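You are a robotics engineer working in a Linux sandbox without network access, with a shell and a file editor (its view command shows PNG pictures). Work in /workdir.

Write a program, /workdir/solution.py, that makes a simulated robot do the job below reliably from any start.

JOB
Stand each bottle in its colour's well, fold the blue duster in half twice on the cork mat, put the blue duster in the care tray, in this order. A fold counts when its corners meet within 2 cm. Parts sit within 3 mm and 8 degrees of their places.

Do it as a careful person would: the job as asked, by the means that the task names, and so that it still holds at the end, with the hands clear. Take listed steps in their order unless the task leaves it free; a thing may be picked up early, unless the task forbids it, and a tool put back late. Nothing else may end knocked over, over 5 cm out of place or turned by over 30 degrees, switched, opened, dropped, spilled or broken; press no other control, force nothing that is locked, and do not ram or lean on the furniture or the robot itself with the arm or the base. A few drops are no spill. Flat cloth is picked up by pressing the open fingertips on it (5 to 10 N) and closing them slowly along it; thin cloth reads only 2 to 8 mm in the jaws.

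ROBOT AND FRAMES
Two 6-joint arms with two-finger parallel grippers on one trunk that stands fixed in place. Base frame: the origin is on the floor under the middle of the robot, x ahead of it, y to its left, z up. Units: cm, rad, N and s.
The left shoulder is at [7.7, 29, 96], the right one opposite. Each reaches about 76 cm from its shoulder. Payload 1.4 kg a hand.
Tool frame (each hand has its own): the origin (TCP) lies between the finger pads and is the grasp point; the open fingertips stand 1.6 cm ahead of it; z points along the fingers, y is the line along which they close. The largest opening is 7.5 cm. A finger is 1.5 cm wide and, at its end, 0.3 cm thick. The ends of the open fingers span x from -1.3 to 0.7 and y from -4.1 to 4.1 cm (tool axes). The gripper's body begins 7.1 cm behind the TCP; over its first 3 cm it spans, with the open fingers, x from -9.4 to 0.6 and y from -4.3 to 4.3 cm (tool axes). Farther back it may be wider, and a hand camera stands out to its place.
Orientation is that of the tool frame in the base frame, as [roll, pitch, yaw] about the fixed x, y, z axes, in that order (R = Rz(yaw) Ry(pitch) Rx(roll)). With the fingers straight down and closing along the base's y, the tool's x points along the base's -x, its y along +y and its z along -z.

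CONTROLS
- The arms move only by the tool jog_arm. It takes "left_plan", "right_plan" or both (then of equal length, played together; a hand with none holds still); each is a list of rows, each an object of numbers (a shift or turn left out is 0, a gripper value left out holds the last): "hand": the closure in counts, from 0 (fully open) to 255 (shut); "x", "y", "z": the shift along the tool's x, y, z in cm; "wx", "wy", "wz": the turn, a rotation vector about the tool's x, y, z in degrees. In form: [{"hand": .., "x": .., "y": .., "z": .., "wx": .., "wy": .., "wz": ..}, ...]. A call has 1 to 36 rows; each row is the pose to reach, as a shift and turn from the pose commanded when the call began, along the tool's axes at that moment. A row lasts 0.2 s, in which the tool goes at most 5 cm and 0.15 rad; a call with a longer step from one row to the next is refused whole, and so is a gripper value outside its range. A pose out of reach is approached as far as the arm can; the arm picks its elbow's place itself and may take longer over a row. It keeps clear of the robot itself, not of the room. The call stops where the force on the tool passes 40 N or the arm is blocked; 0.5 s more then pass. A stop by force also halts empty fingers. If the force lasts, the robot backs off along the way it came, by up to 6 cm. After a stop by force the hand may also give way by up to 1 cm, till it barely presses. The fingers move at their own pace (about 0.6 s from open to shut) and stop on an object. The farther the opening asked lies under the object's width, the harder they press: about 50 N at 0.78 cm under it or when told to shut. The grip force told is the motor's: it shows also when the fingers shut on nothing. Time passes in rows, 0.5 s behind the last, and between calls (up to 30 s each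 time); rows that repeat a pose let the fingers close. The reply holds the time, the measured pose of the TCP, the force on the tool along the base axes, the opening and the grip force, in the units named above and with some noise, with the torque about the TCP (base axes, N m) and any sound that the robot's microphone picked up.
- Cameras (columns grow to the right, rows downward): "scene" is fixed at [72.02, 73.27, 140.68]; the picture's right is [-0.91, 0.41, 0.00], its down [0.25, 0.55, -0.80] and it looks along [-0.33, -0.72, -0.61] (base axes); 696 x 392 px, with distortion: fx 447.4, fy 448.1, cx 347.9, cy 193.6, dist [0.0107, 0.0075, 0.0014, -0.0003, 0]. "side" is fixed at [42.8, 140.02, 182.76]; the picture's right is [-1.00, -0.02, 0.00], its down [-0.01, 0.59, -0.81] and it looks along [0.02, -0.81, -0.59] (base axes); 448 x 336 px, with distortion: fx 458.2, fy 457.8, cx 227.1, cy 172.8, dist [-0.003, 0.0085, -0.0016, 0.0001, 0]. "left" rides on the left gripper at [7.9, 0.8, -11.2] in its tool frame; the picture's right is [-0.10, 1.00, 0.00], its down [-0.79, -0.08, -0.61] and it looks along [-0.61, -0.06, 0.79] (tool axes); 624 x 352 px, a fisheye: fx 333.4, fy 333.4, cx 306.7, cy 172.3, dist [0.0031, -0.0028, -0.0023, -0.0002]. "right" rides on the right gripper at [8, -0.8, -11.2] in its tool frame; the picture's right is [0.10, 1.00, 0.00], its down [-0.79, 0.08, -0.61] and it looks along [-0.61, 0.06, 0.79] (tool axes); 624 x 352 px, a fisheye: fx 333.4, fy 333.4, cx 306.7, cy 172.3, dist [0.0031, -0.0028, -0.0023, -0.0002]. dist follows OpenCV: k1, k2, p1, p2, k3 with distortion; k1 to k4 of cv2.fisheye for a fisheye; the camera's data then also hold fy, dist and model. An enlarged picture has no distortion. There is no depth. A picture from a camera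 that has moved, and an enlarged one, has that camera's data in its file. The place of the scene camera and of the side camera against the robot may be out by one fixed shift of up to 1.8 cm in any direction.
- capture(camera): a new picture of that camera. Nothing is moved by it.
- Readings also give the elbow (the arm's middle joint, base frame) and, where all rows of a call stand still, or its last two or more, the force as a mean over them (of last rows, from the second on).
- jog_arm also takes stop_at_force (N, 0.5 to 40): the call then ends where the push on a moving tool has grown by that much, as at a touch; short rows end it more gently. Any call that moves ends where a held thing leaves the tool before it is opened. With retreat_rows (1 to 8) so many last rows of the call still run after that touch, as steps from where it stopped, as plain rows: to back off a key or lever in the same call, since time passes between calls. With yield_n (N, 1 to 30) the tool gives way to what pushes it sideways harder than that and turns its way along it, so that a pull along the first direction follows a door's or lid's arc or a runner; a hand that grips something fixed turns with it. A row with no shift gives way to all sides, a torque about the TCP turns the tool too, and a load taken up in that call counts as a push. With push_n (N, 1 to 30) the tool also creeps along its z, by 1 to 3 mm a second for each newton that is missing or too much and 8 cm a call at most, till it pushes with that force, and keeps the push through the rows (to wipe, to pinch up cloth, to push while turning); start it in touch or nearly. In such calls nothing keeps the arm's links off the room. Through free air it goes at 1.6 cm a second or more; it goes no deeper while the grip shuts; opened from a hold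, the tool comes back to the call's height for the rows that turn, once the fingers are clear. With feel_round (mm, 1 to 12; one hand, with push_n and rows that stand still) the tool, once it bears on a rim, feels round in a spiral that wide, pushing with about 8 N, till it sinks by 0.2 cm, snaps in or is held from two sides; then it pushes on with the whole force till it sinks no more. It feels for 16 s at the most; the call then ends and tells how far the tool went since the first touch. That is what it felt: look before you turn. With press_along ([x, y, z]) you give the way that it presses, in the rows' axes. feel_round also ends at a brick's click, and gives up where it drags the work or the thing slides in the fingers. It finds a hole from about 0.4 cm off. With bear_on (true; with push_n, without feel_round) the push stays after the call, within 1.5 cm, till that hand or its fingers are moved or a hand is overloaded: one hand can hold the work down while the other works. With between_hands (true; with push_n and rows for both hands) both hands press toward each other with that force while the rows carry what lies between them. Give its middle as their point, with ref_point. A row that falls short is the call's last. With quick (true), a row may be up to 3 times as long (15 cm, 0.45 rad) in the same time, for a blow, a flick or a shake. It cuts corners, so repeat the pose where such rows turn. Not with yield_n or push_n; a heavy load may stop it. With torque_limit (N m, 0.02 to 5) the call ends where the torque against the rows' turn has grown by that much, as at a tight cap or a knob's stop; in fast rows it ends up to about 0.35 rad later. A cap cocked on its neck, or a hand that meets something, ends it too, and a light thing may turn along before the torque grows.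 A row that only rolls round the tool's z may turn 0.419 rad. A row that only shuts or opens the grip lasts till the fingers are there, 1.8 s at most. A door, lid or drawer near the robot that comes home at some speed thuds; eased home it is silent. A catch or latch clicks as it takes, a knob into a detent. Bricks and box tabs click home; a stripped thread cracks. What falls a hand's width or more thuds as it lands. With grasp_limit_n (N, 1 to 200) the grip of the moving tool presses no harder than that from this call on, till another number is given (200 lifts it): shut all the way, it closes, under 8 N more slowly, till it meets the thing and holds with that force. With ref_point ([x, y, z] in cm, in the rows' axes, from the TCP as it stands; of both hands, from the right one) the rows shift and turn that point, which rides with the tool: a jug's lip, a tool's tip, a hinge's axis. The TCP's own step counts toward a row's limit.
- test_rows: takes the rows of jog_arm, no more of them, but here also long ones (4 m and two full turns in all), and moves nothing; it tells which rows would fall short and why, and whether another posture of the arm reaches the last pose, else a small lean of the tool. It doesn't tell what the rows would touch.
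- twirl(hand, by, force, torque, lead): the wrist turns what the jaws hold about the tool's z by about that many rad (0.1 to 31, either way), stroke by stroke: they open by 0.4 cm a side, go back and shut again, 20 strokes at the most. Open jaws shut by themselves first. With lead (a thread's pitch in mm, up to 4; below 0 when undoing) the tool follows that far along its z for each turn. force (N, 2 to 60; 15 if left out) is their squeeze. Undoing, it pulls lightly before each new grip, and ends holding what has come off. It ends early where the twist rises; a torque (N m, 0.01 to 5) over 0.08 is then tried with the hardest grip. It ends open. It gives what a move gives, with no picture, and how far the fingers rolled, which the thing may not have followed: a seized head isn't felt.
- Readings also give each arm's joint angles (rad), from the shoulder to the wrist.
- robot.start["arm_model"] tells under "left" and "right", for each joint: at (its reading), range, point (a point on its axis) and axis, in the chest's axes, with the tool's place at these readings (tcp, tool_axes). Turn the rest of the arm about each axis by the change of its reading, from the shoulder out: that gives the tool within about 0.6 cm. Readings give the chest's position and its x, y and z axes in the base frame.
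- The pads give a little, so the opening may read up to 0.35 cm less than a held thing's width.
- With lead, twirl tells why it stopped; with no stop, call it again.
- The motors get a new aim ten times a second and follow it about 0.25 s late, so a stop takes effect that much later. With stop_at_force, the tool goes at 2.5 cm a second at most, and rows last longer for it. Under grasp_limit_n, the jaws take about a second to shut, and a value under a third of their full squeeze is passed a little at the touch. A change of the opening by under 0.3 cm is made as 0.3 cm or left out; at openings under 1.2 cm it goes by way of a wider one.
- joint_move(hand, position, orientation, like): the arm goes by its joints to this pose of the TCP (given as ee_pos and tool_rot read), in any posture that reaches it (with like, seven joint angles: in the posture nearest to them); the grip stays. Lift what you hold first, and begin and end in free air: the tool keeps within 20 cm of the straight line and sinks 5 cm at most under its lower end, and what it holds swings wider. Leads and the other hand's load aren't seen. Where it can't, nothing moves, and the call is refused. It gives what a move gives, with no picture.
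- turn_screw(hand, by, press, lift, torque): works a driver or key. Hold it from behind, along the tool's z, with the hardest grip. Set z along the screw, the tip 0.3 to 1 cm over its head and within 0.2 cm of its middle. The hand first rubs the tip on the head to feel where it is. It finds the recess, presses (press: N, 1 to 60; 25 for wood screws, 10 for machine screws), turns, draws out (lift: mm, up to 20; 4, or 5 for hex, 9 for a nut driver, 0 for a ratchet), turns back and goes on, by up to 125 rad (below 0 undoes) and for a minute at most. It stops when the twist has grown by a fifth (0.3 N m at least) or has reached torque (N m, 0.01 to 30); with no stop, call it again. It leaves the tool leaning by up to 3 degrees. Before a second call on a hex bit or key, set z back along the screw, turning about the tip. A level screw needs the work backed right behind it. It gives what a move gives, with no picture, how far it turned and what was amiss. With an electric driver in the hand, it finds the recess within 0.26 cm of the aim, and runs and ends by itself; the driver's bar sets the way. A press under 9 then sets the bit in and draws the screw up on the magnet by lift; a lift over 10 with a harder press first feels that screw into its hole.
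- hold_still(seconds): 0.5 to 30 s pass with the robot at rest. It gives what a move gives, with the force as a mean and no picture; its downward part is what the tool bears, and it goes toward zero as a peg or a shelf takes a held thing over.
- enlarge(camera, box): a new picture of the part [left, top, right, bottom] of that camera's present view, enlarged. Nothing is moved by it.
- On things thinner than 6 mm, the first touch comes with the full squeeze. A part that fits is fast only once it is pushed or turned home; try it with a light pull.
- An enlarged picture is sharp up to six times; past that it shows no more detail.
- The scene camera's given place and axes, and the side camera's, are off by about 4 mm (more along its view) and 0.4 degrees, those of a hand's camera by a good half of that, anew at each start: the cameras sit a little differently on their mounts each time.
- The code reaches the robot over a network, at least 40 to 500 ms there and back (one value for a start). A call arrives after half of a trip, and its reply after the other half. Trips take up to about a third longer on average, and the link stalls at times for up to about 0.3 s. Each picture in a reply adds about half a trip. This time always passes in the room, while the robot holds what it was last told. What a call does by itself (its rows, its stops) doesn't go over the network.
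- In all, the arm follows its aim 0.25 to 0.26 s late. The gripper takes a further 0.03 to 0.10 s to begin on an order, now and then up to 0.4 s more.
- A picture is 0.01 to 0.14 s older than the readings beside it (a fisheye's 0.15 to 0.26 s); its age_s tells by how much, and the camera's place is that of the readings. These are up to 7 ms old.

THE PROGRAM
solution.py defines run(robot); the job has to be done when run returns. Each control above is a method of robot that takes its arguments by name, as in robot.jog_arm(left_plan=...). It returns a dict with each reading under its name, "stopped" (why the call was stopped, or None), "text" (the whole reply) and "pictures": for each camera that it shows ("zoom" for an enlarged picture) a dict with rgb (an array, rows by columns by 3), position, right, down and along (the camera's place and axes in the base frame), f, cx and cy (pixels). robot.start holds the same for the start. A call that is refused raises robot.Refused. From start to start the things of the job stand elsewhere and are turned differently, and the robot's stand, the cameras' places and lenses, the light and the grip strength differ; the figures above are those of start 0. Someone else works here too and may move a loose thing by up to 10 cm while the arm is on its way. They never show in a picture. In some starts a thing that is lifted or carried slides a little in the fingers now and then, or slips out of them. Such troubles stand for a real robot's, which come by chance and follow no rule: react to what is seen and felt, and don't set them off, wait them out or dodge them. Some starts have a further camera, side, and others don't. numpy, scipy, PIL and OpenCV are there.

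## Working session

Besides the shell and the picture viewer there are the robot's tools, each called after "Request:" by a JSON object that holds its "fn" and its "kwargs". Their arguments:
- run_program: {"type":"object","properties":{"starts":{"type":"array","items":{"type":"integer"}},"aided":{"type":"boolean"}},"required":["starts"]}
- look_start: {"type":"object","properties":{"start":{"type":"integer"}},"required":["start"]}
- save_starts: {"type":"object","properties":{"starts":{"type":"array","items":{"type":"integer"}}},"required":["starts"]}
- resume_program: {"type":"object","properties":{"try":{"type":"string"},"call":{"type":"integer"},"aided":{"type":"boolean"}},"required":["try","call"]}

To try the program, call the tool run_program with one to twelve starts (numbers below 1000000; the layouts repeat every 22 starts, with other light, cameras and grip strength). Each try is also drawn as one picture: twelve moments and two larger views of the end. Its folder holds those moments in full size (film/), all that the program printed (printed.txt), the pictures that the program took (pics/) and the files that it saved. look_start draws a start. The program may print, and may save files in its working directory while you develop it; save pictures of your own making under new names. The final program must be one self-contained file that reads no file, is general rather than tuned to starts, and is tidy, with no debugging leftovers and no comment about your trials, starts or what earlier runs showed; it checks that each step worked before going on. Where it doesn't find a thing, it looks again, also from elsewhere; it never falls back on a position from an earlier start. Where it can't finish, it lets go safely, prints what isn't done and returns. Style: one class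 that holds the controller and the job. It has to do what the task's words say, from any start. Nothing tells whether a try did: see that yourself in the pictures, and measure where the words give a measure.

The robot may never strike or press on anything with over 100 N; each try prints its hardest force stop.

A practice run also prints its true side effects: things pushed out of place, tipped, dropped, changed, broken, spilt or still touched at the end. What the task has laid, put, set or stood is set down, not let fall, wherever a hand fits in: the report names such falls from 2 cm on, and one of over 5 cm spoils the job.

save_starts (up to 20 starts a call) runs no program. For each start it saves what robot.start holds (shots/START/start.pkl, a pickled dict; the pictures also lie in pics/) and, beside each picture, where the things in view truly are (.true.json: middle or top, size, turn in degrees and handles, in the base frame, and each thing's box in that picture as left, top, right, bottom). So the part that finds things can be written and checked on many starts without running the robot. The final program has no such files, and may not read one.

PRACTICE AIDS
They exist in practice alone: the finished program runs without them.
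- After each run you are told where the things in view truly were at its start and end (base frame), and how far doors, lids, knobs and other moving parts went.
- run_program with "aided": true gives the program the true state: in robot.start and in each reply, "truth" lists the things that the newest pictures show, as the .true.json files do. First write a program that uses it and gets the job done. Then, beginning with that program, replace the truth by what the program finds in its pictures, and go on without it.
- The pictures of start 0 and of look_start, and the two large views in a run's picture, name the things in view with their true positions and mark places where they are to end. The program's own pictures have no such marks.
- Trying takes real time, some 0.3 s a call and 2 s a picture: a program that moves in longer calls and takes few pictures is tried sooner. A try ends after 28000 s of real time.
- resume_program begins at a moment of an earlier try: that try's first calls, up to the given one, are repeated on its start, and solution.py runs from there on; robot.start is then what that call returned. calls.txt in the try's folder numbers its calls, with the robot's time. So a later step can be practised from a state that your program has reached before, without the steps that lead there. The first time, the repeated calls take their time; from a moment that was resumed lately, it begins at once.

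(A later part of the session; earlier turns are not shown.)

Request:
{"fn": "run_program", "kwargs": {"starts": [176,177,178,179,180,181,182,183,184,185,186,197], "aided": true}}

```text
start 176: the program ran to its end; ended at 399 s after 185 calls; force stops 0; side effects: none; picture: runs/092_start176/film.png
truly, at the start (base frame, cm): polish bottle middle [60.3, -3.1, 79.4], turned 21.0 degrees; fret oil bottle middle [45.8, -1.0, 79.4], turned -101.0 degrees; cleaner bottle middle [34.6, -4.4, 79.4], turned -170.0 degrees; blue duster middle [57.3, 24.2, 76.6], its own corners [[60.4, 27.3, 74.4], [51.8, 30.9, 74.4], [59.2, 29.1, 75.8], [55.2, 12.4, 74.4]], 18% lying open; cork mat top [53.0, 22.5, 74.3], turned -90.0 degrees; care tray top [44.0, -20.0, 74.6], turned -90.0 degrees; care tray middle [47.0, -20.0, 75.5], turned -90.0 degrees
truly, at the end (base frame, cm): polish bottle middle [60.3, -3.1, 79.4], turned 21.0 degrees; fret oil bottle middle [45.8, -1.0, 79.4], turned -100.0 degrees; cleaner bottle middle [34.6, -4.4, 79.4], turned -169.0 degrees; blue duster middle [47.0, 18.4, 74.6], its own corners [[33.0, 3.5, 75.1], [62.1, 4.7, 74.4], [60.8, 34.1, 74.5], [34.0, 29.8, 74.4]], 94% lying open; cork mat top [53.0, 22.5, 74.3], turned -90.0 degrees; care tray top [44.0, -20.0, 74.6], turned -90.0 degrees; red plug middle [42.0, 54.2, 74.6], turned 90.0 degrees; yellow plug middle [37.2, 55.2, 74.6], turned 90.0 degrees; care tray middle [47.0, -20.0, 75.5], turned -90.0 degrees; white plug middle [51.6, 55.0, 74.6], turned 90.0 degrees; green plug middle [46.8, 57.6, 74.6], turned 90.0 degrees
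")
job.Unfinished: the duster could not be folded and put in the tray

start 177: the program ran to its end; ended at 447 s after 233 calls; force stops 0; side effects: none; picture: runs/092_start177/film.png
truly, at the start (base frame, cm): polish bottle middle [36.6, -9.1, 79.4], turned -17.0 degrees; fret oil bottle middle [50.4, -6.0, 79.4], turned 73.0 degrees; cleaner bottle middle [56.0, -9.0, 79.4], turned -85.0 degrees; blue duster middle [54.5, 13.8, 76.4], its own corners [[59.6, 14.2, 74.4], [54.1, 20.9, 74.5], [54.9, 22.1, 79.4], [47.4, 2.8, 74.4]], 25% lying open; cork mat top [53.0, 17.5, 74.3], turned -90.0 degrees; care tray top [44.0, -25.0, 74.6], turned -90.0 degrees; care tray middle [47.0, -25.0, 75.5], turned -90.0 degrees
truly, at the end (base frame, cm): polish bottle middle [19.8, -7.1, 6.4], turned -55.0 degrees; fret oil bottle middle [57.2, -6.1, 75.8], turned 111.0 degrees; cleaner bottle middle [56.4, -10.2, 79.4], turned -91.0 degrees; blue duster middle [43.0, -26.1, 75.0], its own corners [[49.4, -19.3, 76.2], [50.1, -19.3, 74.7], [49.1, -18.1, 75.0], [49.2, -19.0, 75.7]], 26% lying open; cork mat top [53.0, 17.5, 74.3], turned -90.0 degrees; care tray top [44.0, -25.0, 74.6], turned -90.0 degrees; care tray middle [47.0, -25.0, 75.5], turned -90.0 degrees

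start 178: the program ran to its end; ended at 329 s after 207 calls; force stops 0; side effects: none; picture: runs/092_start178/film.png
truly, at the start (base frame, cm): polish bottle middle [38.9, -4.5, 79.4], turned -165.0 degrees; fret oil bottle middle [68.2, -3.2, 79.4], turned 66.0 degrees; cleaner bottle middle [50.7, -3.7, 79.4], turned -107.0 degrees; blue duster middle [51.1, 23.3, 76.3], its own corners [[55.8, 24.5, 74.4], [50.4, 32.4, 74.4], [57.0, 26.4, 76.4], [45.1, 11.9, 74.4]], 22% lying open; cork mat top [53.0, 22.5, 74.3], turned -90.0 degrees; care tray top [44.0, -20.0, 74.6], turned -90.0 degrees; care tray middle [47.0, -20.0, 75.5], turned -90.0 degrees
truly, at the end (base frame, cm): polish bottle middle [38.3, -5.7, 79.4], turned -166.0 degrees; fret oil bottle middle [68.2, -3.2, 79.4], turned 66.0 degrees; cleaner bottle middle [50.8, -3.7, 79.4], turned -107.0 degrees; blue duster middle [42.3, -19.0, 75.6], its own corners [[44.8, -9.0, 77.1], [52.2, -19.8, 74.7], [48.9, -13.0, 74.7], [46.5, -9.8, 75.9]], 30% lying open; cork mat top [53.0, 22.5, 74.3], turned -90.0 degrees; care tray top [44.0, -20.0, 74.6], turned -90.0 degrees; care tray middle [47.0, -20.0, 75.5], turned -90.0 degrees

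start 179: the program ran to its end; ended at 337 s after 168 calls; force stops 0; side effects: none; picture: runs/092_start179/film.png
truly, at the start (base frame, cm): polish bottle middle [26.8, -6.0, 79.4], turned -110.0 degrees; fret oil bottle middle [59.5, -8.3, 79.4], turned 10.0 degrees; cleaner bottle middle [36.2, -9.1, 79.4], turned -19.0 degrees; blue duster middle [51.9, 11.7, 76.5], its own corners [[57.0, 14.3, 74.4], [50.8, 20.2, 74.4], [39.7, 10.8, 74.4], [49.4, -0.3, 74.5]], 25% lying open; cork mat top [48.0, 17.5, 74.3], turned -90.0 degrees; care tray top [39.0, -25.0, 74.6], turned -90.0 degrees; care tray middle [42.0, -25.0, 75.5], turned -90.0 degrees
truly, at the end (base frame, cm): polish bottle middle [26.8, -6.0, 79.4], turned -110.0 degrees; fret oil bottle middle [59.5, -8.3, 79.4], turned 9.0 degrees; cleaner bottle middle [36.2, -9.1, 79.4], turned -19.0 degrees; blue duster middle [47.6, 13.2, 74.5], its own corners [[61.7, 28.5, 74.4], [62.7, 2.2, 75.1], [34.0, -2.6, 74.4], [32.1, 26.6, 74.5]], 97% lying open; cork mat top [48.0, 17.5, 74.3], turned -90.0 degrees; care tray top [39.0, -25.0, 74.6], turned -90.0 degrees; care tray middle [42.0, -25.0, 75.5], turned -90.0 degrees; red plug middle [37.0, 49.2, 74.6], turned 90.0 degrees; yellow plug middle [32.2, 50.2, 74.6], turned 90.0 degrees; white plug middle [46.6, 50.0, 74.6], turned 90.0 degrees
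")
job.Unfinished: the duster could not be folded and put in the tray

start 180: the program ran to its end; ended at 410 s after 253 calls; force stops 0; side effects: none; picture: runs/092_start180/film.png
truly, at the start (base frame, cm): polish bottle middle [37.4, -1.8, 79.4], turned 148.0 degrees; fret oil bottle middle [57.1, -3.9, 79.4], turned -33.0 degrees; cleaner bottle middle [44.4, -4.2, 79.4], turned -89.0 degrees; blue duster middle [61.3, 23.6, 76.3], its own corners [[66.1, 26.2, 74.7], [57.7, 30.4, 74.4], [67.0, 19.7, 77.0], [62.8, 12.9, 74.4]], 22% lying open; cork mat top [58.0, 22.5, 74.3], turned -90.0 degrees; care tray top [49.0, -20.0, 74.6], turned -90.0 degrees; care tray middle [52.0, -20.0, 75.5], turned -90.0 degrees
truly, at the end (base frame, cm): polish bottle middle [37.2, -1.7, 79.4], turned 149.0 degrees; fret oil bottle middle [57.3, -4.3, 79.4], turned -25.0 degrees; cleaner bottle middle [40.7, -3.1, 75.8], turned -41.0 degrees; blue duster middle [45.3, -18.3, 75.1], its own corners [[53.6, -12.9, 74.8], [53.1, -13.5, 75.6], [48.8, -9.0, 76.8], [49.2, -9.0, 76.1]], 28% lying open; cork mat top [58.0, 22.5, 74.3], turned -90.0 degrees; care tray top [49.0, -20.0, 74.6], turned -90.0 degrees; care tray middle [52.0, -20.0, 75.5], turned -90.0 degrees

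start 181: the program ran to its end; ended at 467 s after 256 calls; force stops 0; side effects: none; picture: runs/092_start181/film.png
truly, at the start (base frame, cm): polish bottle middle [43.8, -18.8, 79.4], turned 171.0 degrees; fret oil bottle middle [65.6, -21.1, 79.4], turned -22.0 degrees; cleaner bottle middle [34.6, -19.6, 79.4], turned -89.0 degrees; blue duster middle [57.9, 6.8, 76.3], its own corners [[62.2, 9.3, 74.4], [54.8, 17.7, 75.1], [61.8, 12.3, 78.0], [55.3, -4.3, 74.6]], 20% lying open; cork mat top [53.0, 7.5, 74.3], turned -90.0 degrees; care tray top [44.0, -35.0, 74.6], turned -90.0 degrees; care tray middle [47.0, -35.0, 75.5], turned -90.0 degrees
truly, at the end (base frame, cm): polish bottle middle [49.8, -20.5, 75.8], turned -108.0 degrees; fret oil bottle middle [65.6, -21.1, 79.4], turned -22.0 degrees; cleaner bottle middle [34.6, -19.6, 79.4], turned -64.0 degrees; blue duster middle [42.1, -35.3, 75.1], its own corners [[48.2, -27.1, 74.7], [47.5, -30.1, 74.8], [48.9, -29.3, 76.4], [48.5, -27.7, 74.7]], 27% lying open; cork mat top [53.0, 7.5, 74.3], turned -90.0 degrees; care tray top [44.0, -35.0, 74.6], turned -90.0 degrees; care tray middle [47.0, -35.0, 75.5], turned -90.0 degrees; red plug middle [42.0, 39.2, 74.6], turned 90.0 degrees; yellow plug middle [37.2, 40.2, 74.6], turned 90.0 degrees

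start 182: the program ran to its end; ended at 427 s after 243 calls; force stops 0; side effects: none; picture: runs/092_start182/film.png
truly, at the start (base frame, cm): polish bottle middle [38.0, -14.0, 79.4], turned 101.0 degrees; fret oil bottle middle [56.8, -13.3, 79.4], turned 69.0 degrees; cleaner bottle middle [31.1, -12.1, 79.4], turned -44.0 degrees; blue duster middle [42.4, 9.8, 76.3], its own corners [[46.7, 12.6, 74.4], [38.6, 17.5, 74.4], [48.0, 14.9, 77.4], [41.0, -2.4, 74.5]], 21% lying open; cork mat top [48.0, 12.5, 74.3], turned -90.0 degrees; care tray top [39.0, -30.0, 74.6], turned -90.0 degrees; care tray middle [42.0, -30.0, 75.5], turned -90.0 degrees; red plug middle [37.0, 44.2, 74.6], turned 90.0 degrees
truly, at the end (base frame, cm): polish bottle middle [35.0, -14.8, 77.1], turned 166.0 degrees; fret oil bottle middle [56.8, -13.3, 79.4], turned 69.0 degrees; cleaner bottle middle [30.6, -15.1, 77.6], turned -24.0 degrees; blue duster middle [38.2, -30.7, 75.0], its own corners [[44.9, -24.4, 74.7], [45.6, -25.8, 74.7], [45.2, -22.4, 75.0], [44.8, -21.7, 74.8]], 30% lying open; cork mat top [48.0, 12.5, 74.3], turned -90.0 degrees; care tray top [39.0, -30.2, 74.6], turned -90.0 degrees; care tray middle [42.0, -30.2, 75.5], turned -90.0 degrees; red plug middle [37.0, 44.2, 74.6], turned 90.0 degrees; yellow plug middle [32.2, 45.2, 74.6], turned 90.0 degrees

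start 183: the program ran to its end; ended at 345 s after 202 calls; force stops 0; side effects: ck cloth is still touched; picture: runs/092_start183/film.png
truly, at the start (base frame, cm): polish bottle middle [58.4, -8.7, 79.4], turned 146.0 degrees; fret oil bottle middle [48.4, -8.1, 79.4], turned -87.0 degrees; cleaner bottle middle [40.6, -8.2, 79.4], turned 144.0 degrees; blue duster middle [44.8, 15.1, 76.7], its own corners [[49.8, 16.3, 74.4], [45.9, 26.1, 75.4], [50.9, 19.2, 79.0], [37.0, 4.3, 74.4]], 23% lying open; cork mat top [48.0, 17.5, 74.3], turned -90.0 degrees; care tray top [39.0, -25.0, 74.6], turned -90.0 degrees; care tray middle [42.0, -25.0, 75.5], turned -90.0 degrees
truly, at the end (base frame, cm): polish bottle middle [58.4, -8.7, 79.4], turned 146.0 degrees; fret oil bottle middle [48.4, -8.1, 79.4], turned -87.0 degrees; cleaner bottle middle [40.6, -8.2, 79.4], turned 144.0 degrees; blue duster middle [48.2, 14.5, 75.0], its own corners [[42.3, 20.8, 74.5], [48.4, 34.0, 74.7], [32.4, 10.4, 74.6], [51.7, -5.1, 78.5]], 59% lying open; cork mat top [48.0, 17.5, 74.3], turned -90.0 degrees; care tray top [39.0, -25.0, 74.6], turned -90.0 degrees; white plug middle [46.6, 50.0, 74.6], turned 90.0 degrees; care tray middle [42.0, -25.0, 75.5], turned -90.0 degrees; red plug middle [37.0, 49.2, 74.6], turned 90.0 degrees; green plug middle [41.8, 52.6, 74.6], turned 90.0 degrees; yellow plug middle [32.2, 50.2, 74.6], turned 90.0 degrees
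")
job.Unfinished: the duster could not be folded and put in the tray

start 184: the program ran to its end; ended at 337 s after 208 calls; force stops 0; side effects: none; picture: runs/092_start184/film.png
truly, at the start (base frame, cm): polish bottle middle [38.1, -13.2, 79.4], turned -179.0 degrees; fret oil bottle middle [50.8, -12.9, 79.4], turned -22.0 degrees; cleaner bottle middle [30.2, -11.8, 79.4], turned 33.0 degrees; blue duster middle [52.9, 13.8, 75.9], its own corners [[55.2, 16.8, 74.4], [46.4, 18.3, 74.7], [55.9, 18.8, 75.4], [56.6, 1.1, 74.5]], 22% lying open; cork mat top [53.0, 12.5, 74.3], turned -90.0 degrees; care tray top [44.0, -30.0, 74.6], turned -90.0 degrees; care tray middle [47.0, -30.0, 75.5], turned -90.0 degrees
truly, at the end (base frame, cm): polish bottle middle [44.4, -14.4, 75.8], turned 62.0 degrees; fret oil bottle middle [50.8, -12.9, 79.4], turned -23.0 degrees; cleaner bottle middle [30.2, -11.8, 79.4], turned 33.0 degrees; blue duster middle [42.8, -31.6, 75.3], its own corners [[47.7, -23.2, 75.0], [49.7, -25.6, 74.7], [48.8, -24.4, 76.2], [49.1, -24.6, 75.8]], 26% lying open; cork mat top [53.0, 12.5, 74.3], turned -90.0 degrees; care tray top [44.0, -30.0, 74.6], turned -90.0 degrees; care tray middle [47.0, -30.0, 75.5], turned -90.0 degrees; red plug middle [42.0, 44.2, 74.6], turned 90.0 degrees; yellow plug middle [37.2, 45.2, 74.6], turned 90.0 degrees

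start 185: the program ran to its end; ended at 335 s after 185 calls; force stops 0; side effects: ck bottle0 is still touched; picture: runs/092_start185/film.png
truly, at the start (base frame, cm): polish bottle middle [47.5, -8.2, 79.4], turned -12.0 degrees; fret oil bottle middle [54.3, -7.8, 79.4], turned -166.0 degrees; cleaner bottle middle [30.9, -8.2, 79.4], turned -16.0 degrees; blue duster middle [55.9, 14.8, 76.5], its own corners [[58.8, 17.9, 74.4], [50.9, 21.9, 74.8], [61.1, 16.2, 75.6], [56.1, 0.3, 74.5]], 20% lying open; cork mat top [53.0, 17.5, 74.3], turned -90.0 degrees; care tray top [44.0, -25.0, 74.6], turned -90.0 degrees; care tray middle [47.0, -25.0, 75.5], turned -90.0 degrees
truly, at the end (base frame, cm): polish bottle middle [47.5, -8.2, 79.4], turned -12.0 degrees; fret oil bottle middle [54.4, -7.9, 79.4], turned -167.0 degrees; cleaner bottle middle [30.9, -8.2, 79.4], turned -17.0 degrees; blue duster middle [49.1, 13.3, 74.5], its own corners [[35.1, -2.0, 74.8], [63.8, 1.2, 74.4], [63.5, 28.1, 74.5], [33.9, 27.4, 74.4]], 96% lying open; cork mat top [53.0, 17.5, 74.3], turned -90.0 degrees; care tray top [44.0, -25.0, 74.6], turned -90.0 degrees; care tray middle [47.0, -25.0, 75.5], turned -90.0 degrees; red plug middle [42.0, 49.2, 74.6], turned 90.0 degrees; yellow plug middle [37.2, 50.2, 74.6], turned 90.0 degrees
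")
job.Unfinished: the duster could not be folded and put in the tray

start 186: the program ran to its end; ended at 336 s after 171 calls; force stops 0; side effects: none; picture: runs/092_start186/film.png
truly, at the start (base frame, cm): polish bottle middle [32.8, -7.0, 79.4], turned 170.0 degrees; fret oil bottle middle [39.6, -8.7, 79.4], turned 59.0 degrees; cleaner bottle middle [25.4, -8.4, 79.4], turned 154.0 degrees; blue duster middle [47.6, 14.9, 76.4], its own corners [[50.7, 17.2, 74.4], [42.5, 23.2, 74.4], [51.4, 21.6, 76.2], [45.7, 3.2, 74.4]], 20% lying open; cork mat top [43.0, 17.5, 74.3], turned -90.0 degrees; care tray top [34.0, -25.0, 74.6], turned -90.0 degrees; care tray middle [37.0, -25.0, 75.5], turned -90.0 degrees
truly, at the end (base frame, cm): polish bottle middle [34.1, -10.3, 77.7], turned 160.0 degrees; fret oil bottle middle [39.6, -8.7, 79.4], turned 59.0 degrees; cleaner bottle middle [25.4, -8.4, 79.4], turned 154.0 degrees; blue duster middle [48.8, 13.6, 74.5], its own corners [[34.9, -1.7, 74.5], [63.1, 2.2, 74.4], [63.2, 28.8, 74.6], [35.1, 26.6, 74.4]], 94% lying open; cork mat top [43.0, 17.5, 74.3], turned -90.0 degrees; care tray top [34.0, -25.0, 74.6], turned -90.0 degrees; red plug middle [32.0, 49.2, 74.6], turned 90.0 degrees; white plug middle [41.6, 50.0, 74.6], turned 90.0 degrees; care tray middle [37.0, -25.0, 75.5], turned -90.0 degrees; yellow plug middle [27.2, 50.2, 74.6], turned 90.0 degrees; green plug middle [36.8, 52.6, 74.6], turned 90.0 degrees
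")
job.Unfinished: the duster could not be folded and put in the tray

start 197: the program ran to its end; ended at 403 s after 228 calls; force stops 0; side effects: ck cloth is still touched; picture: runs/092_start197/film.png
truly, at the start (base frame, cm): polish bottle middle [36.7, -16.1, 79.4], turned 9.0 degrees; fret oil bottle middle [56.8, -18.7, 79.4], turned 40.0 degrees; cleaner bottle middle [46.0, -18.0, 79.4], turned 161.0 degrees; blue duster middle [64.0, 3.7, 75.8], its own corners [[68.5, 5.3, 74.4], [62.2, 11.3, 74.4], [55.9, 7.1, 74.4], [61.5, -8.9, 74.4]], 28% lying open; cork mat top [58.0, 7.5, 74.3], turned -90.0 degrees; care tray top [49.0, -35.0, 74.6], turned -90.0 degrees; care tray middle [52.0, -35.0, 75.5], turned -90.0 degrees
truly, at the end (base frame, cm): polish bottle middle [36.7, -16.1, 79.4], turned 9.0 degrees; fret oil bottle middle [56.8, -18.7, 79.4], turned 40.0 degrees; cleaner bottle middle [46.1, -18.0, 79.4], turned 159.0 degrees; blue duster middle [58.3, -0.5, 75.1], its own corners [[42.2, 1.0, 74.5], [50.9, -13.0, 74.5], [52.0, -5.0, 74.4], [64.3, 16.6, 77.5]], 54% lying open; cork mat top [58.0, 7.5, 74.3], turned -90.0 degrees; care tray top [49.0, -35.0, 74.6], turned -90.0 degrees; white plug middle [56.6, 40.0, 74.6], turned 90.0 degrees; care tray middle [52.0, -35.0, 75.5], turned -90.0 degrees; red plug middle [47.0, 39.2, 74.6], turned 90.0 degrees; green plug middle [51.8, 42.6, 74.6], turned 90.0 degrees; yellow plug middle [42.2, 40.2, 74.6], turned 90.0 degrees
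")
job.Unfinished: the duster could not be folded and put in the tray
```

```bash
cd /workdir; cat > dev/sm.sh <<'E'
for r in /workdir/runs/$1*; do echo "== ${r##*/}"; awk '/^  #[0-9]+ t/{t=int(substr($2,2))} /^(VARIANT|HALVES|PINCH nip|RIMS|Trace|[A-Za-z]*Error|VERDICT)/{print} /^HUNG/{gsub(/corner/,"c");print} /^BOX/{print t,$0} /^EXP (survey[12]|tray|lifted2|laid2)/{print} /STOP.*(limit|blocked)/{print $1,substr($0,index($0,"STOP"),90)}' $r/log.txt | sed -e 's/^EXP \([a-z0-9]*\) .*) d \(\[[^]]*\]\).*/   EXP \1 \2/' -e 's/  */ /g' | cut -c1-140 ; done
E
sh dev/sm.sh 092
```

```text
== 092_start176
VARIANT {}
17 BOX 0 None None [ 0.22 -8.45] 3.12 [ 9.13 17.65] 0.75 [2.64 2.58 0.46 0.3 ]
HUNG span 34.1 left w0.42 c1 d2.0 right w0.18 c3 d2.1
88 BOX 0 left None [-11.28 -16.71] 2.10 [13.59 29.42] 0.75 [0.12 1.23 4.99 3.96]
HUNG span 20.8 left w0.39 c1 d2.0 right w0.15 c0 d0.6
143 BOX 0 right None [-17.85 -15.06] -10.73 [23.37 27.64] 0.93 [3.34 0.18 1.56 0.11]
HUNG span 25.0 left w0.18 c3 d0.5 right w0.15 c0 d0.7
192 BOX 0 None 0 [-20.62 -19.22] 0.95 [29.35 29.3 ] 1.00 [0.13 0.64 1.23 0.46]
217 BOX 0 None 0 [-20.55 -19.18] 0.48 [29.14 29.44] 1.00 [0.21 0.65 1.46 0.33]
243 BOX 0 None 0 [-20.66 -18.99] 0.00 [29. 29.4] 1.00 [0.14 0.42 1.98 0.28]
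268 BOX 0 None 0 [-20.6 -19.06] 0.00 [29. 29.4] 0.99 [0.14 0.57 2.12 0.28]
HUNG span 26.6 left w0.21 c3 d1.9 right w0.18 c0 d1.7
328 BOX 0 None None [-18.57 -19.31] 4.70 [28.2 29.68] 0.97 [ 0.28 0.53 2.67 -0.04]
HUNG span 26.2 left w0.21 c3 d0.9 right w0.18 c0 d2.6
Traceback (most recent call last):
== 092_start177
VARIANT {walk: ((5, 1.20), (9, 1.50), (12.50, 1.30)), lean2: 0.90}
14 BOX 0 None None [ -1.37 -16.7 ] 43.36 [18.09 12.3 ] 0.84 [-0.39 4.13 2.57 1.31]
HUNG span 34.4 left w0.24 c1 d4.1 right w0.18 c3 d1.2
73 BOX 0 left None [-18.06 -0.92] -39.40 [24.32 20.75] 0.75 [10.66 -0.84 0.85 1.27]
HUNG span 23.1 left w0.24 c1 d4.3 right w0.15 c2 d1.3
146 BOX 0 right None [-17.75 -13.45] -12.09 [23.84 24.77] 0.96 [ 2.91 -0.84 0.92 0.43]
HUNG span 26.9 left w0.15 c3 d0.5 right w0.12 c2 d1.1
190 BOX 0 None 0 [-20.01 -18.89] 0.00 [29.4 29.2] 1.00 [0.57 0.57 0.85 0.14]
214 BOX 0 None 0 [-19.87 -18.91] 0.45 [29.33 29.22] 1.01 [0.49 0.45 0.51 0.04]
HALVES left 6.90 7.10 -0.20
HALVES right 7.13 7.17 -0.03
271 BOX 1 None 1 [-15.51 -20.09] 0.00 [14.6 29.6] 0.99 [0.99 0.57 0.14 0.57]
 EXP survey1 [ 0.3 0.6 28.6 28.9 29.2 29.5]
HALVES left 7.07 6.70 0.37
PINCH nip left 0.36 [-10.63 -5.31 0.96] [0. 0. 0.]
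PINCH nip left 0.30 [-6.42 -5.39 1.43] [ 0. -0. 0.]
PINCH nip left 0.39 [-3.07 -5.25 0.92] [ 0.57 -0. 0.01]
RIMS 6.20 5.70
PINCH nip left 0.33 [-13.54 -5.4 0.95] [40.11 -0. 0. ]
 EXP lifted2 [0.9 1. 1.6 1.7 1.8 2.5]
 EXP laid2 [0.4 0.7 1. 1.5 1.6 2.3]
372 BOX 2 None 2 [-17.05 -20.54] -1.91 [14.73 15.7 ] 0.99 [0.69 0.85 0.95 0.91]
 EXP survey2 [0.4 0.8 1. 1.5 1.5 2.2]
 EXP lifted2 [0.8 0.8 1.6 2.5 3. 3.8]
 EXP laid2 [0.5 0.6 1. 1.1 1.2 1.7]
411 BOX 2 None 2 [-15.21 -17.49] 0.00 [14.8 15.2] 0.99 [0.57 0.85 0.85 0.71]
 EXP survey2 [0.5 0.5 1. 1.1 1.2 1.7]
443 BOX tray [-0.78 -1.67] 2.60 [16.34 17.26] 0.98
 EXP tray [0.4 0.7 0.9 0.9 1.2 1.6]
== 092_start178
VARIANT {lean1: 0.85, walk: ((6, 1.10))}
12 BOX 0 None None [ -7.14 -12.04] -2.94 [ 9.64 21.36] 0.84 [1.54 2.86 1.08 0.47]
HUNG span 31.3 left w0.3 c1 d3.8 right w0.19 c3 d5.6
61 BOX 0 left None [ 0.32 -21.1 ] 41.01 [21.9 27.64] 0.74 [ 0.19 10.44 0.29 0.54]
HUNG span 25.5 left w0.3 c1 d4.0 right w0.19 c0 d0.8
103 BOX 0 right None [-17.84 -6.41] -25.76 [26.51 21.38] 0.84 [ 2.98 -1.08 5.71 0.12]
HUNG span 28.0 left w0.22 c3 d0.5 right w0.19 c0 d0.7
139 BOX 0 None 0 [-15.88 -19.27] 6.71 [29.29 29.29] 1.00 [ 0.69 0.45 0.55 -0.17]
HALVES left 6.93 7.03 -0.10
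HALVES right 7.20 7.30 -0.10
197 BOX 1 None 1 [-13.96 -21.17] 1.74 [14.36 29.96] 0.98 [ 0.94 1.84 -0.1 0.91]
 EXP survey1 [ 1.3 1.9 27.3 28.6 29.2 30.5]
HALVES left 7.37 6.70 0.67
PINCH nip left 0.29 [-8.49 -5.91 0.84] [-0. 0. 1.74]
RIMS 7.50 7.80
PINCH nip left 0.35 [-12.54 -6.1 0.93] [40.09 1.21 1.74]
 EXP lifted2 [0.8 2.9 3.3 3.8 4.9 5.7]
 EXP laid2 [1.9 4.2 5.2 5.2 5.5 6.2]
268 BOX 2 None None [-15.46 -19.28] -5.10 [14.41 16.91] 0.97 [0.89 1.3 0.75 1.03]
 EXP survey2 [1.9 4.3 5.2 5.3 5.5 6.3]
 EXP lifted2 [ 0.3 2.5 2.6 10.1 10.4 12.3]
 EXP laid2 [ 1.3 2.4 3.6 12.4 13. 15.1]
300 BOX 2 None None [-11.76 -20.26] 17.53 [14.27 18.88] 0.95 [1.33 0.61 0.75 2.61]
 EXP survey2 [ 1.3 2.3 3.5 12.4 13. 15. ]
327 BOX tray [-1.05 0.03] -7.35 [16.07 23.17] 0.86
 EXP tray [ 1.9 4. 5.7 7.6 11.5 13.1]
== 092_start179
VARIANT {lean1: 0.85, lean2: 0.90, bias2: 1.00}
15 BOX 0 None None [ 1.06 -18.24] 39.70 [16.95 14.28] 0.78 [0.71 5.18 0.02 0.67]
HUNG span 33.8 left w0.4 c1 d1.0 right w0.16 c3 d0.2
73 BOX 0 left None [ 4.75 -18.15] 43.03 [20.62 26.53] 0.73 [ 0.87 8.91 -0.02 1.15]
137 BOX 0 None None [ 4.01 -17.84] 41.19 [21.89 27.32] 0.74 [1.14 9.72 0.72 0.73]
HUNG span 35.2 left w0.3 c1 d1.7 right w0.18 c3 d0.7
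193 BOX 0 left None [-14.73 1.33] -42.92 [25.45 20.16] 0.77 [8.91 0.48 2.09 0.76]
HUNG span 22.5 left w0.28 c1 d2.0 right w0.2 c2 d1.7
245 BOX 0 right None [-14.95 -10.42] -16.90 [25.39 24.96] 0.96 [3.3 0.24 0.29 0.68]
HUNG span 26.8 left w0.16 c3 d0.7 right w0.2 c2 d1.7
293 BOX 0 None 0 [-14.27 -19.91] 3.09 [29.45 29.46] 1.00 [0.36 1.62 0.45 0.21]
318 BOX 0 None 0 [-14.09 -19.97] 3.54 [29.48 29.45] 0.99 [0.38 1.88 0.46 0.18]
Traceback (most recent call last):
== 092_start180
VARIANT {walk: ((5, 1.20), (9, 1.50), (12.50, 1.30))}
12 BOX 0 None None [ 2.84 -11.07] 18.97 [ 8.12 19.87] 0.90 [0.08 0.76 1.87 0.77]
32 BOX 0 None None [ 2.61 -11.66] 23.09 [ 8.64 20.44] 0.89 [0.29 0.75 1.22 1.16]
HUNG span 0.0 left w0.29 c1 d4.0
60 BOX 0 left None [-22.52 -3.38] -45.00 [18.38 17.39] 0.87 [0.6 2.5 4.2 0.1]
HUNG span 38.1 left w0.29 c1 d5.1 right w0.18 c3 d0.6
108 BOX 0 right None [ -6.84 -25.02] 28.77 [22.71 24.77] 0.70 [ 2.6 9.28 0.05 -0.11]
HUNG span 26.5 left w0.13 c2 d0.3 right w0.18 c3 d0.5
151 BOX 0 None 0 [-20.32 -19.25] -0.87 [29.4 29.12] 1.00 [0.45 0.37 0.56 0.88]
172 BOX 0 None 0 [-20.8 -19.42] -1.72 [29.35 29.46] 1.00 [0.6 0.48 0.64 0.22]
HALVES left 7.10 6.10 1.00
HALVES right 7.13 6.67 0.47
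259 BOX 1 None 1 [-16.29 -19.8 ] -1.97 [14.55 29.5 ] 1.00 [0.89 0.42 0.76 0.2 ]
 EXP survey1 [ 0.1 0.4 29.2 29.3 29.4 29.5]
HALVES left 7.57 6.57 1.00
PINCH nip left 0.91 [-10.85 -5.16 0.94] [ 0. 0. -1.97]
PINCH nip left 0.32 [-6.87 -5.44 1.2 ] [ 0. 0. -1.97]
PINCH nip left 0.35 [-3. -5.9 1.9] [ 5.45 -0.18 -1.92]
RIMS 6.80 6.20
PINCH nip left 0.35 [-13.87 -5.12 1.06] [40.08 -1.38 -1.97]
 EXP lifted2 [1.8 2. 2.7 3.1 3.6 5. ]
 EXP laid2 [1.3 1.7 1.9 2.2 2.8 3. ]
344 BOX 2 None 2 [-16.16 -17.22] -10.30 [14.26 14.5 ] 0.96 [0.76 1.07 1.34 0.54]
 EXP survey2 [1.4 1.8 1.8 2.3 2.8 3.1]
#220 STOP stopped in row 6 (right hand): the arm was blocked (forearm on something outside); th
 EXP lifted2 [1.9 2.5 4.3 4.4 4.5 4.8]
 EXP laid2 [0.8 0.9 5. 5.7 5.9 6.6]
378 BOX 2 None None [-14.98 -17.18] 2.96 [14.49 16.81] 0.91 [2.43 1.5 1.54 1.04]
 EXP survey2 [0.8 1. 5. 5.8 5.9 6.7]
408 BOX tray [-4.03 1.51] 3.58 [17.44 19.02] 0.92
 EXP tray [0.4 0.8 5.9 6. 6.2 6.2]
== 092_start181
VARIANT {walk: ((6, 1.10)), lean2: 0.90}
14 BOX 0 None None [ 1.88 -12.04] 2.79 [ 8.39 19.85] 0.89 [ 2.78 1.97 -0.59 0.52]
HUNG span 0.0 left w0.16 c1 d2.0
59 BOX 0 left None [-23.66 -11.78] -3.90 [25.13 13.78] 0.88 [5.4 0.53 2.08 1.5 ]
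HUNG span 37.6 left w0.16 c1 d2.1 right w0.29 c3 d2.7
121 BOX 0 right None [-17.48 -32.25] -3.65 [20.1 34.26] 0.77 [-0.12 0.95 4.14 4.05]
HUNG span 27.2 left w0.16 c2 d0.4 right w0.29 c3 d4.6
160 BOX 0 None None [-19.79 -20.25] 0.00 [26.6 28.42] 0.89 [ 3.69 4.95 -0.55 0.85]
HUNG span 28.8 left w0.16 c2 d0.3 right w0.22 c3 d5.4
211 BOX 0 left None [ -9.54 -25.63] 18.92 [24.58 28.16] 0.88 [-0.62 4.67 1.17 1.29]
HUNG span 26.2 left w0.14 c2 d0.2 right w0.16 c1 d1.4
251 BOX 0 right 0 [-23.31 -18.98] -5.51 [29.54 29.65] 0.99 [ 0.43 -0.77 1.75 0.86]
262 BOX 0 None 0 [-23.22 -18.73] -5.08 [29.64 29.29] 0.99 [0.49 0.57 1.87 0.62]
284 BOX 0 None 0 [-23.34 -18.61] -5.71 [29.55 29.49] 1.00 [0.51 0.65 0.82 0.55]
HALVES left 7.47 7.03 0.43
HALVES right 7.00 7.13 -0.13
331 BOX 1 None 1 [-15.13 -19.95] 1.70 [14.54 29.5 ] 1.01 [ 0.44 0.68 0.2 -0.07]
 EXP survey1 [ 0. 0.8 28.6 28.6 29.4 29.4]
HALVES left 7.47 6.47 1.00
PINCH nip left 0.36 [-9.53 -5.11 0.82] [ 0. -0. 1.7]
RIMS 6.10 6.20
PINCH nip left 0.38 [-13.42 -5.43 1.01] [40.09 1.19 1.7 ]
 EXP lifted2 [0.8 1.3 1.4 2.6 3.4 3.7]
 EXP laid2 [1.4 1.7 2.8 2.9 3.3 3.8]
395 BOX 2 None None [-17.02 -18.18] -15.15 [14.91 15.23] 0.94 [1.37 0.8 1.73 0.96]
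 EXP survey2 [1.4 1.6 2.7 2.8 3.3 3.8]
 EXP lifted2 [0.8 1.1 1.1 2. 2.1 2.7]
 EXP laid2 [1.2 1.3 2.5 3.5 3.6 3.9]
432 BOX 2 None None [-14.75 -18.61] -5.95 [14. 15.96] 0.99 [0.81 0.52 0.44 1.43]
 EXP survey2 [1.1 1.4 2.5 3.4 3.8 4. ]
464 BOX tray [-1.59 -1.54] 2.20 [16.19 18.12] 0.96
 EXP tray [0.7 1.6 1.6 2.3 2.6 3.1]
== 092_start182
VARIANT {lean1: 0.85}
14 BOX 0 None None [ -8.94 -13.96] 3.81 [ 8.35 19.19] 0.89 [1.35 1.59 1. 0.8 ]
HUNG span 26.7 left w0.26 c1 d2.8 right w0.3 c3 d5.1
69 BOX 0 left None [ 0.41 -1.23] -38.20 [11.74 19.62] 0.77 [ 5.86 0.66 -1.01 0.72]
HUNG span 19.5 left w0.26 c1 d2.8 right w0.17 c0 d0.7
137 BOX 0 right None [-11.05 -11.9 ] -15.95 [20.24 23.98] 0.93 [1.46 0.97 1.32 0.85]
HUNG span 27.8 left w0.13 c3 d0.8 right w0.17 c0 d1.1
180 BOX 0 None 0 [-16.22 -19.32] 0.43 [29.31 29.4 ] 1.00 [0.31 0.69 0.22 0.75]
202 BOX 0 None 0 [-16.27 -19.32] 0.43 [29.33 29.39] 1.00 [0.19 0.72 0.21 0.32]
HALVES left 6.93 6.70 0.23
HALVES right 7.00 7.47 -0.47
277 BOX 1 None 1 [-11.09 -19.64] 0.92 [14.41 29.5 ] 1.00 [0.22 0.57 0.09 0.24]
 EXP survey1 [ 0. 0.4 29.2 29.2 29.5 29.5]
HALVES left 7.30 6.20 1.10
PINCH nip left 0.40 [-6.29 -4.84 1.12] [-0. 0. 0.92]
PINCH nip left 0.33 [-2.42 -4.65 1.31] [-0. 0. 0.92]
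RIMS 7.50 4.50
PINCH nip left 0.36 [-9.11 -4.94 1.11] [40.1 0.65 0.92]
 EXP lifted2 [1.1 1.1 1.7 2.1 2.4 3.5]
 EXP laid2 [0.4 2.3 2.5 2.5 4.8 5. ]
352 BOX 2 None None [-13.62 -18.98] -2.73 [15.08 16.05] 1.00 [0.28 0.64 0.76 0.92]
 EXP survey2 [0.3 2.3 2.3 2.6 4.8 4.8]
 EXP lifted2 [0.7 1.3 1.4 1.9 2.5 3.2]
 EXP laid2 [0.5 2.8 2.9 3.1 5.7 6. ]
392 BOX 2 None None [-12.6 -17.07] -8.82 [14.97 16.24] 0.99 [0.82 0.58 0.51 0.5 ]
 EXP survey2 [0.4 2.9 3. 3.1 5.9 6. ]
424 BOX tray [-0.91 -0.65] 0.80 [16.31 18.79] 0.99
 EXP tray [0.8 1.6 2. 2.7 3.4 4.2]
== 092_start183
VARIANT {lean1: 0.85, walk: ((5, 1.20), (9, 1.50), (12.50, 1.30)), lean2: 0.90, bias2: 1.00}
12 BOX 0 None None [-13.2 -10.37] -24.54 [ 9.61 20.95] 0.82 [1.82 1.84 1.43 1.21]
HUNG span 40.1 left w0.16 c1 d0.6 right w0.16 c3 d0.4
58 BOX 0 left None [-16.75 -0.82] -41.36 [28.63 28.11] 0.77 [12.43 -0.41 -1.35 0.85]
HUNG span 27.4 left w0.16 c1 d0.7 right w0.12 c2 d0.4
98 BOX 0 right 0 [-15.66 -14.95] -11.11 [28.64 29.06] 0.98 [2.75 2.59 0.33 0.38]
107 BOX 0 None 0 [-16.05 -14.99] -12.53 [28.74 29.22] 0.98 [ 2.42 -0.25 0.32 0.78]
142 BOX 0 None 0 [-16.35 -15.31] -12.80 [28.95 29.57] 1.00 [1.44 0.12 0.28 0.17]
162 BOX 0 None 0 [-16.35 -15.31] -12.90 [29. 29.53] 1.00 [1.39 0.25 0.33 0.26]
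182 BOX 0 None 0 [-16.4 -15.14] -13.51 [29.02 29.44] 1.00 [1.35 0.27 0.25 0.09]
HALVES left 6.60 6.80 -0.20
HALVES right 7.10 7.30 -0.20
228 BOX 1 None 1 [-10.32 -19.39] 0.80 [14.67 29.68] 1.01 [0.47 0.69 0.12 0.47]
 EXP survey1 [ 0.2 0.7 28.4 28.6 29.1 29.3]
HALVES left 6.10 7.83 -1.73
263 BOX 1 None None [-11.81 -17.51] -0.49 [15.09 27.19] 0.96 [0.61 0.8 0.45 0.79]
 EXP survey1 [ 0.2 0.6 27.3 27.5 27.9 28.1]
HUNG span 27.1 left w0.16 c1 d12.6 right w0.22 c2 d11.1
312 BOX 0 left None [ 0.55 -18.93] -6.34 [11.37 30.28] 0.94 [1. 0.39 0.92 1.43]
HUNG span 33.9 left w0.16 c0 d10.7 right w0.18 c3 d0.8
Traceback (most recent call last):
== 092_start184
VARIANT {walk: ((6, 1.10))}
11 BOX 0 None None [ 4.76 -11.62] 40.60 [ 8.41 21.29] 0.87 [0.44 3.17 1.5 0.19]
HUNG span 26.3 left w0.3 c1 d6.4 right w0.16 c3 d6.8
61 BOX 0 left None [ 1.86 -16.01] 30.07 [17.92 25.83] 0.76 [-0.74 7.56 0.83 -1.37]
HUNG span 16.7 left w0.25 c1 d6.3 right w0.16 c0 d1.2
98 BOX 0 right None [-17.79 -8.21] -23.20 [23.15 19.67] 0.93 [ 3.02 -0.01 1.39 0.22]
HUNG span 26.2 left w0.16 c3 d0.5 right w0.16 c0 d1.2
135 BOX 0 None 0 [-20.76 -19.54] 1.39 [29.36 29.27] 1.00 [0.14 0.46 0.66 0.42]
HALVES left 7.13 6.90 0.23
HALVES right 6.80 7.40 -0.60
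208 BOX 1 None 1 [-15.77 -19.83] 0.00 [14.4 29.4] 0.99 [1.27 0.57 0. 0.71]
 EXP survey1 [ 0.1 0.8 28.4 28.5 28.9 29. ]
HALVES left 7.03 6.80 0.23
PINCH nip left 0.30 [-9.64 -4.9 1.09] [ 0. -0. 0.]
RIMS 6.00 7.10
PINCH nip left 0.97 [-13.69 -5.21 1.04] [40.11 0. -0. ]
 EXP lifted2 [1.8 2.1 2.6 3.1 4.6 5.1]
 EXP laid2 [1.9 2. 2.4 2.9 3.6 4.7]
274 BOX 2 None None [-16.07 -18.43] 0.00 [15.11 15.71] 0.95 [1.43 0.79 2.2 1.41]
 EXP survey2 [1.9 1.9 2.4 2.8 3.5 4.6]
 EXP lifted2 [1.2 1.8 2.2 2.7 3.4 3.9]
 EXP laid2 [0.6 1.4 1.6 1.9 2.1 3.3]
307 BOX 2 None 2 [-16.03 -17.04] -9.46 [14.73 15.03] 0.98 [1.05 0.35 1.65 1.42]
 EXP survey2 [0.6 1.4 1.6 1.9 2.1 3.3]
335 BOX tray [-1.56 -2.69] 3.01 [16.93 17.6 ] 0.95
 EXP tray [0.4 1.2 1.5 1.6 2. 3.1]
== 092_start185
VARIANT {lean2: 0.90}
11 BOX 0 None None [ 2.16 -16.76] 10.98 [ 6.93 21.36] 0.89 [0.83 1.52 0.37 0.33]
HUNG span 30.2 left w0.43 c1 d3.1 right w0.15 c3 d3.4
62 BOX 0 left None [-11.32 -2.79] -37.97 [24.46 22.43] 0.75 [ 9.67 -1.11 1.2 0.18]
HUNG span 24.0 left w0.39 c1 d3.8 right w0.15 c0 d0.6
117 BOX 0 right None [-15.25 -9.46] -26.57 [22.36 24.32] 0.91 [ 3.79 -0.76 1.89 0.13]
HUNG span 25.3 left w0.17 c3 d0.4 right w0.15 c0 d0.8
155 BOX 0 None 0 [-21.09 -19.23] -1.31 [29.31 29.33] 0.99 [0.18 0.85 1. 0.11]
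191 BOX 0 None 0 [-20.8 -19.33] -0.44 [29.28 29.41] 0.98 [0.34 1.52 0.1 0.01]
212 BOX 0 None 0 [-20.65 -19.1 ] 0.00 [29.4 29.2] 0.97 [ 0.57 2.12 0.28 -0. ]
233 BOX 0 None 0 [-20.68 -19.03] 0.00 [29.4 29. ] 0.97 [0.42 2.55 0.14 0. ]
HUNG span 27.4 left w0.17 c3 d0.4 right w0.18 c0 d1.4
282 BOX 0 None 0 [-18.43 -19.38] 0.92 [29.24 29.41] 0.99 [0.13 0.87 1.13 0.03]
319 BOX 0 None 0 [-18.1 -19.39] 2.17 [29.4 29.29] 0.98 [0.42 1.44 0.27 0.03]
Traceback (most recent call last):
== 092_start186
VARIANT {lean1: 0.85, walk: ((5, 1.20), (9, 1.50), (12.50, 1.30)), bias1: 1.00}
14 BOX 0 None None [ 2.99 -14.25] 9.16 [ 8.32 19.85] 0.78 [ 2.79 2.57 -0.22 0.05]
HUNG span 34.6 left w0.43 c1 d1.3 right w0.14 c3 d1.5
73 BOX 0 left None [ 10.65 -17.35] 39.99 [20.16 24.99] 0.66 [-1.59 10.68 1.63 -0.79]
HUNG span 21.7 left w0.43 c1 d1.2 right w0.12 c0 d0.5
112 BOX 0 right None [ -7.73 -10.9 ] -17.68 [24.86 24.11] 0.93 [-0.27 0.08 2.55 -0.09]
HUNG span 26.9 left w0.17 c3 d0.2 right w0.12 c0 d0.4
153 BOX 0 None 0 [ -8.75 -18.82] 1.89 [29.12 29.27] 1.00 [0.43 0.59 0.48 0.35]
HALVES left 5.57 8.50 -2.93
HALVES right 5.47 7.50 -2.03
206 BOX 0 None None [ -5.9 -19.63] 5.75 [25.59 29.21] 1.00 [0.26 1.13 0.77 0.22]
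HUNG span 25.7 left w0.2 c3 d0.3 right w0.17 c0 d0.7
258 BOX 0 None 0 [ -8.49 -18.9 ] 1.55 [29.23 29.41] 0.99 [0.18 1.05 1.63 0.1 ]
302 BOX 0 None 0 [ -8.41 -18.99] 1.57 [29.24 29.44] 0.98 [0.26 2. 1.13 0.18]
Traceback (most recent call last):
== 092_start197
VARIANT {lean1: 0.85, walk: ((6, 1.10)), lean2: 0.90}
13 BOX 0 None None [ 0.29 -17.85] 6.12 [11.36 21.05] 0.88 [-0.15 1.87 2.55 2.32]
HUNG span 29.3 left w0.23 c1 d4.9 right w0.23 c3 d5.1
68 BOX 0 left None [ 3.03 -19.45] 38.00 [22.07 26.64] 0.70 [-1.03 11.87 0.25 -1. ]
HUNG span 24.9 left w0.23 c1 d5.4 right w0.13 c0 d0.5
107 BOX 0 right None [-18.78 -6.5 ] -30.19 [24.74 20.68] 0.75 [ 2.47 -1.18 8.44 -0.22]
HUNG span 27.1 left w0.18 c3 d0.4 right w0.13 c0 d0.4
146 BOX 0 None 0 [-19.55 -19.08] 3.81 [29.4 29.26] 1.00 [0.71 0.58 0.9 0.07]
182 BOX 0 None 0 [-19.73 -19.19] 3.93 [29.52 29.54] 0.99 [0.73 0.76 0.32 0.05]
HALVES left 7.17 6.97 0.20
HALVES right 7.33 7.10 0.23
240 BOX 1 None 1 [-15.26 -19.83] 1.20 [14.38 29.48] 0.99 [ 1.15 0.86 -0.17 0.05]
 EXP survey1 [ 0.4 0.7 28.7 28.7 29.2 29.2]
HALVES left 6.97 6.83 0.13
PINCH nip left 0.31 [-9.53 -4.49 0.91] [5.81 0.59 5.77]
RIMS 7.40 7.30
PINCH nip left 0.31 [-13.48 -4.77 1. ] [40.1 0.84 1.2 ]
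 EXP lifted2 [0.9 1.6 1.7 2. 2.9 3.4]
 EXP laid2 [0.9 1.9 2.2 2.5 2.8 2.9]
311 BOX 2 None None [-15.48 -19.21] 0.00 [14.4 16.6] 0.93 [0.99 1.84 1.7 1.84]
 EXP survey2 [0.9 2. 2.3 2.5 2.9 3. ]
 EXP lifted2 [ 4.6 5.2 6.1 7. 9.3 10.5]
 EXP laid2 [ 2.7 5.3 7. 7. 7.5 12.8]
346 BOX 2 None None [-13.65 -15.39] -22.38 [10.74 19.4 ] 0.83 [ 4.26 1.24 -0.92 0.25]
 EXP survey2 [ 2.8 5.3 7. 7. 7.5 12.8]
HUNG span 22.3 left w0.21 c3 d1.6 right w0.21 c2 d14.0
Traceback (most recent call last):
```

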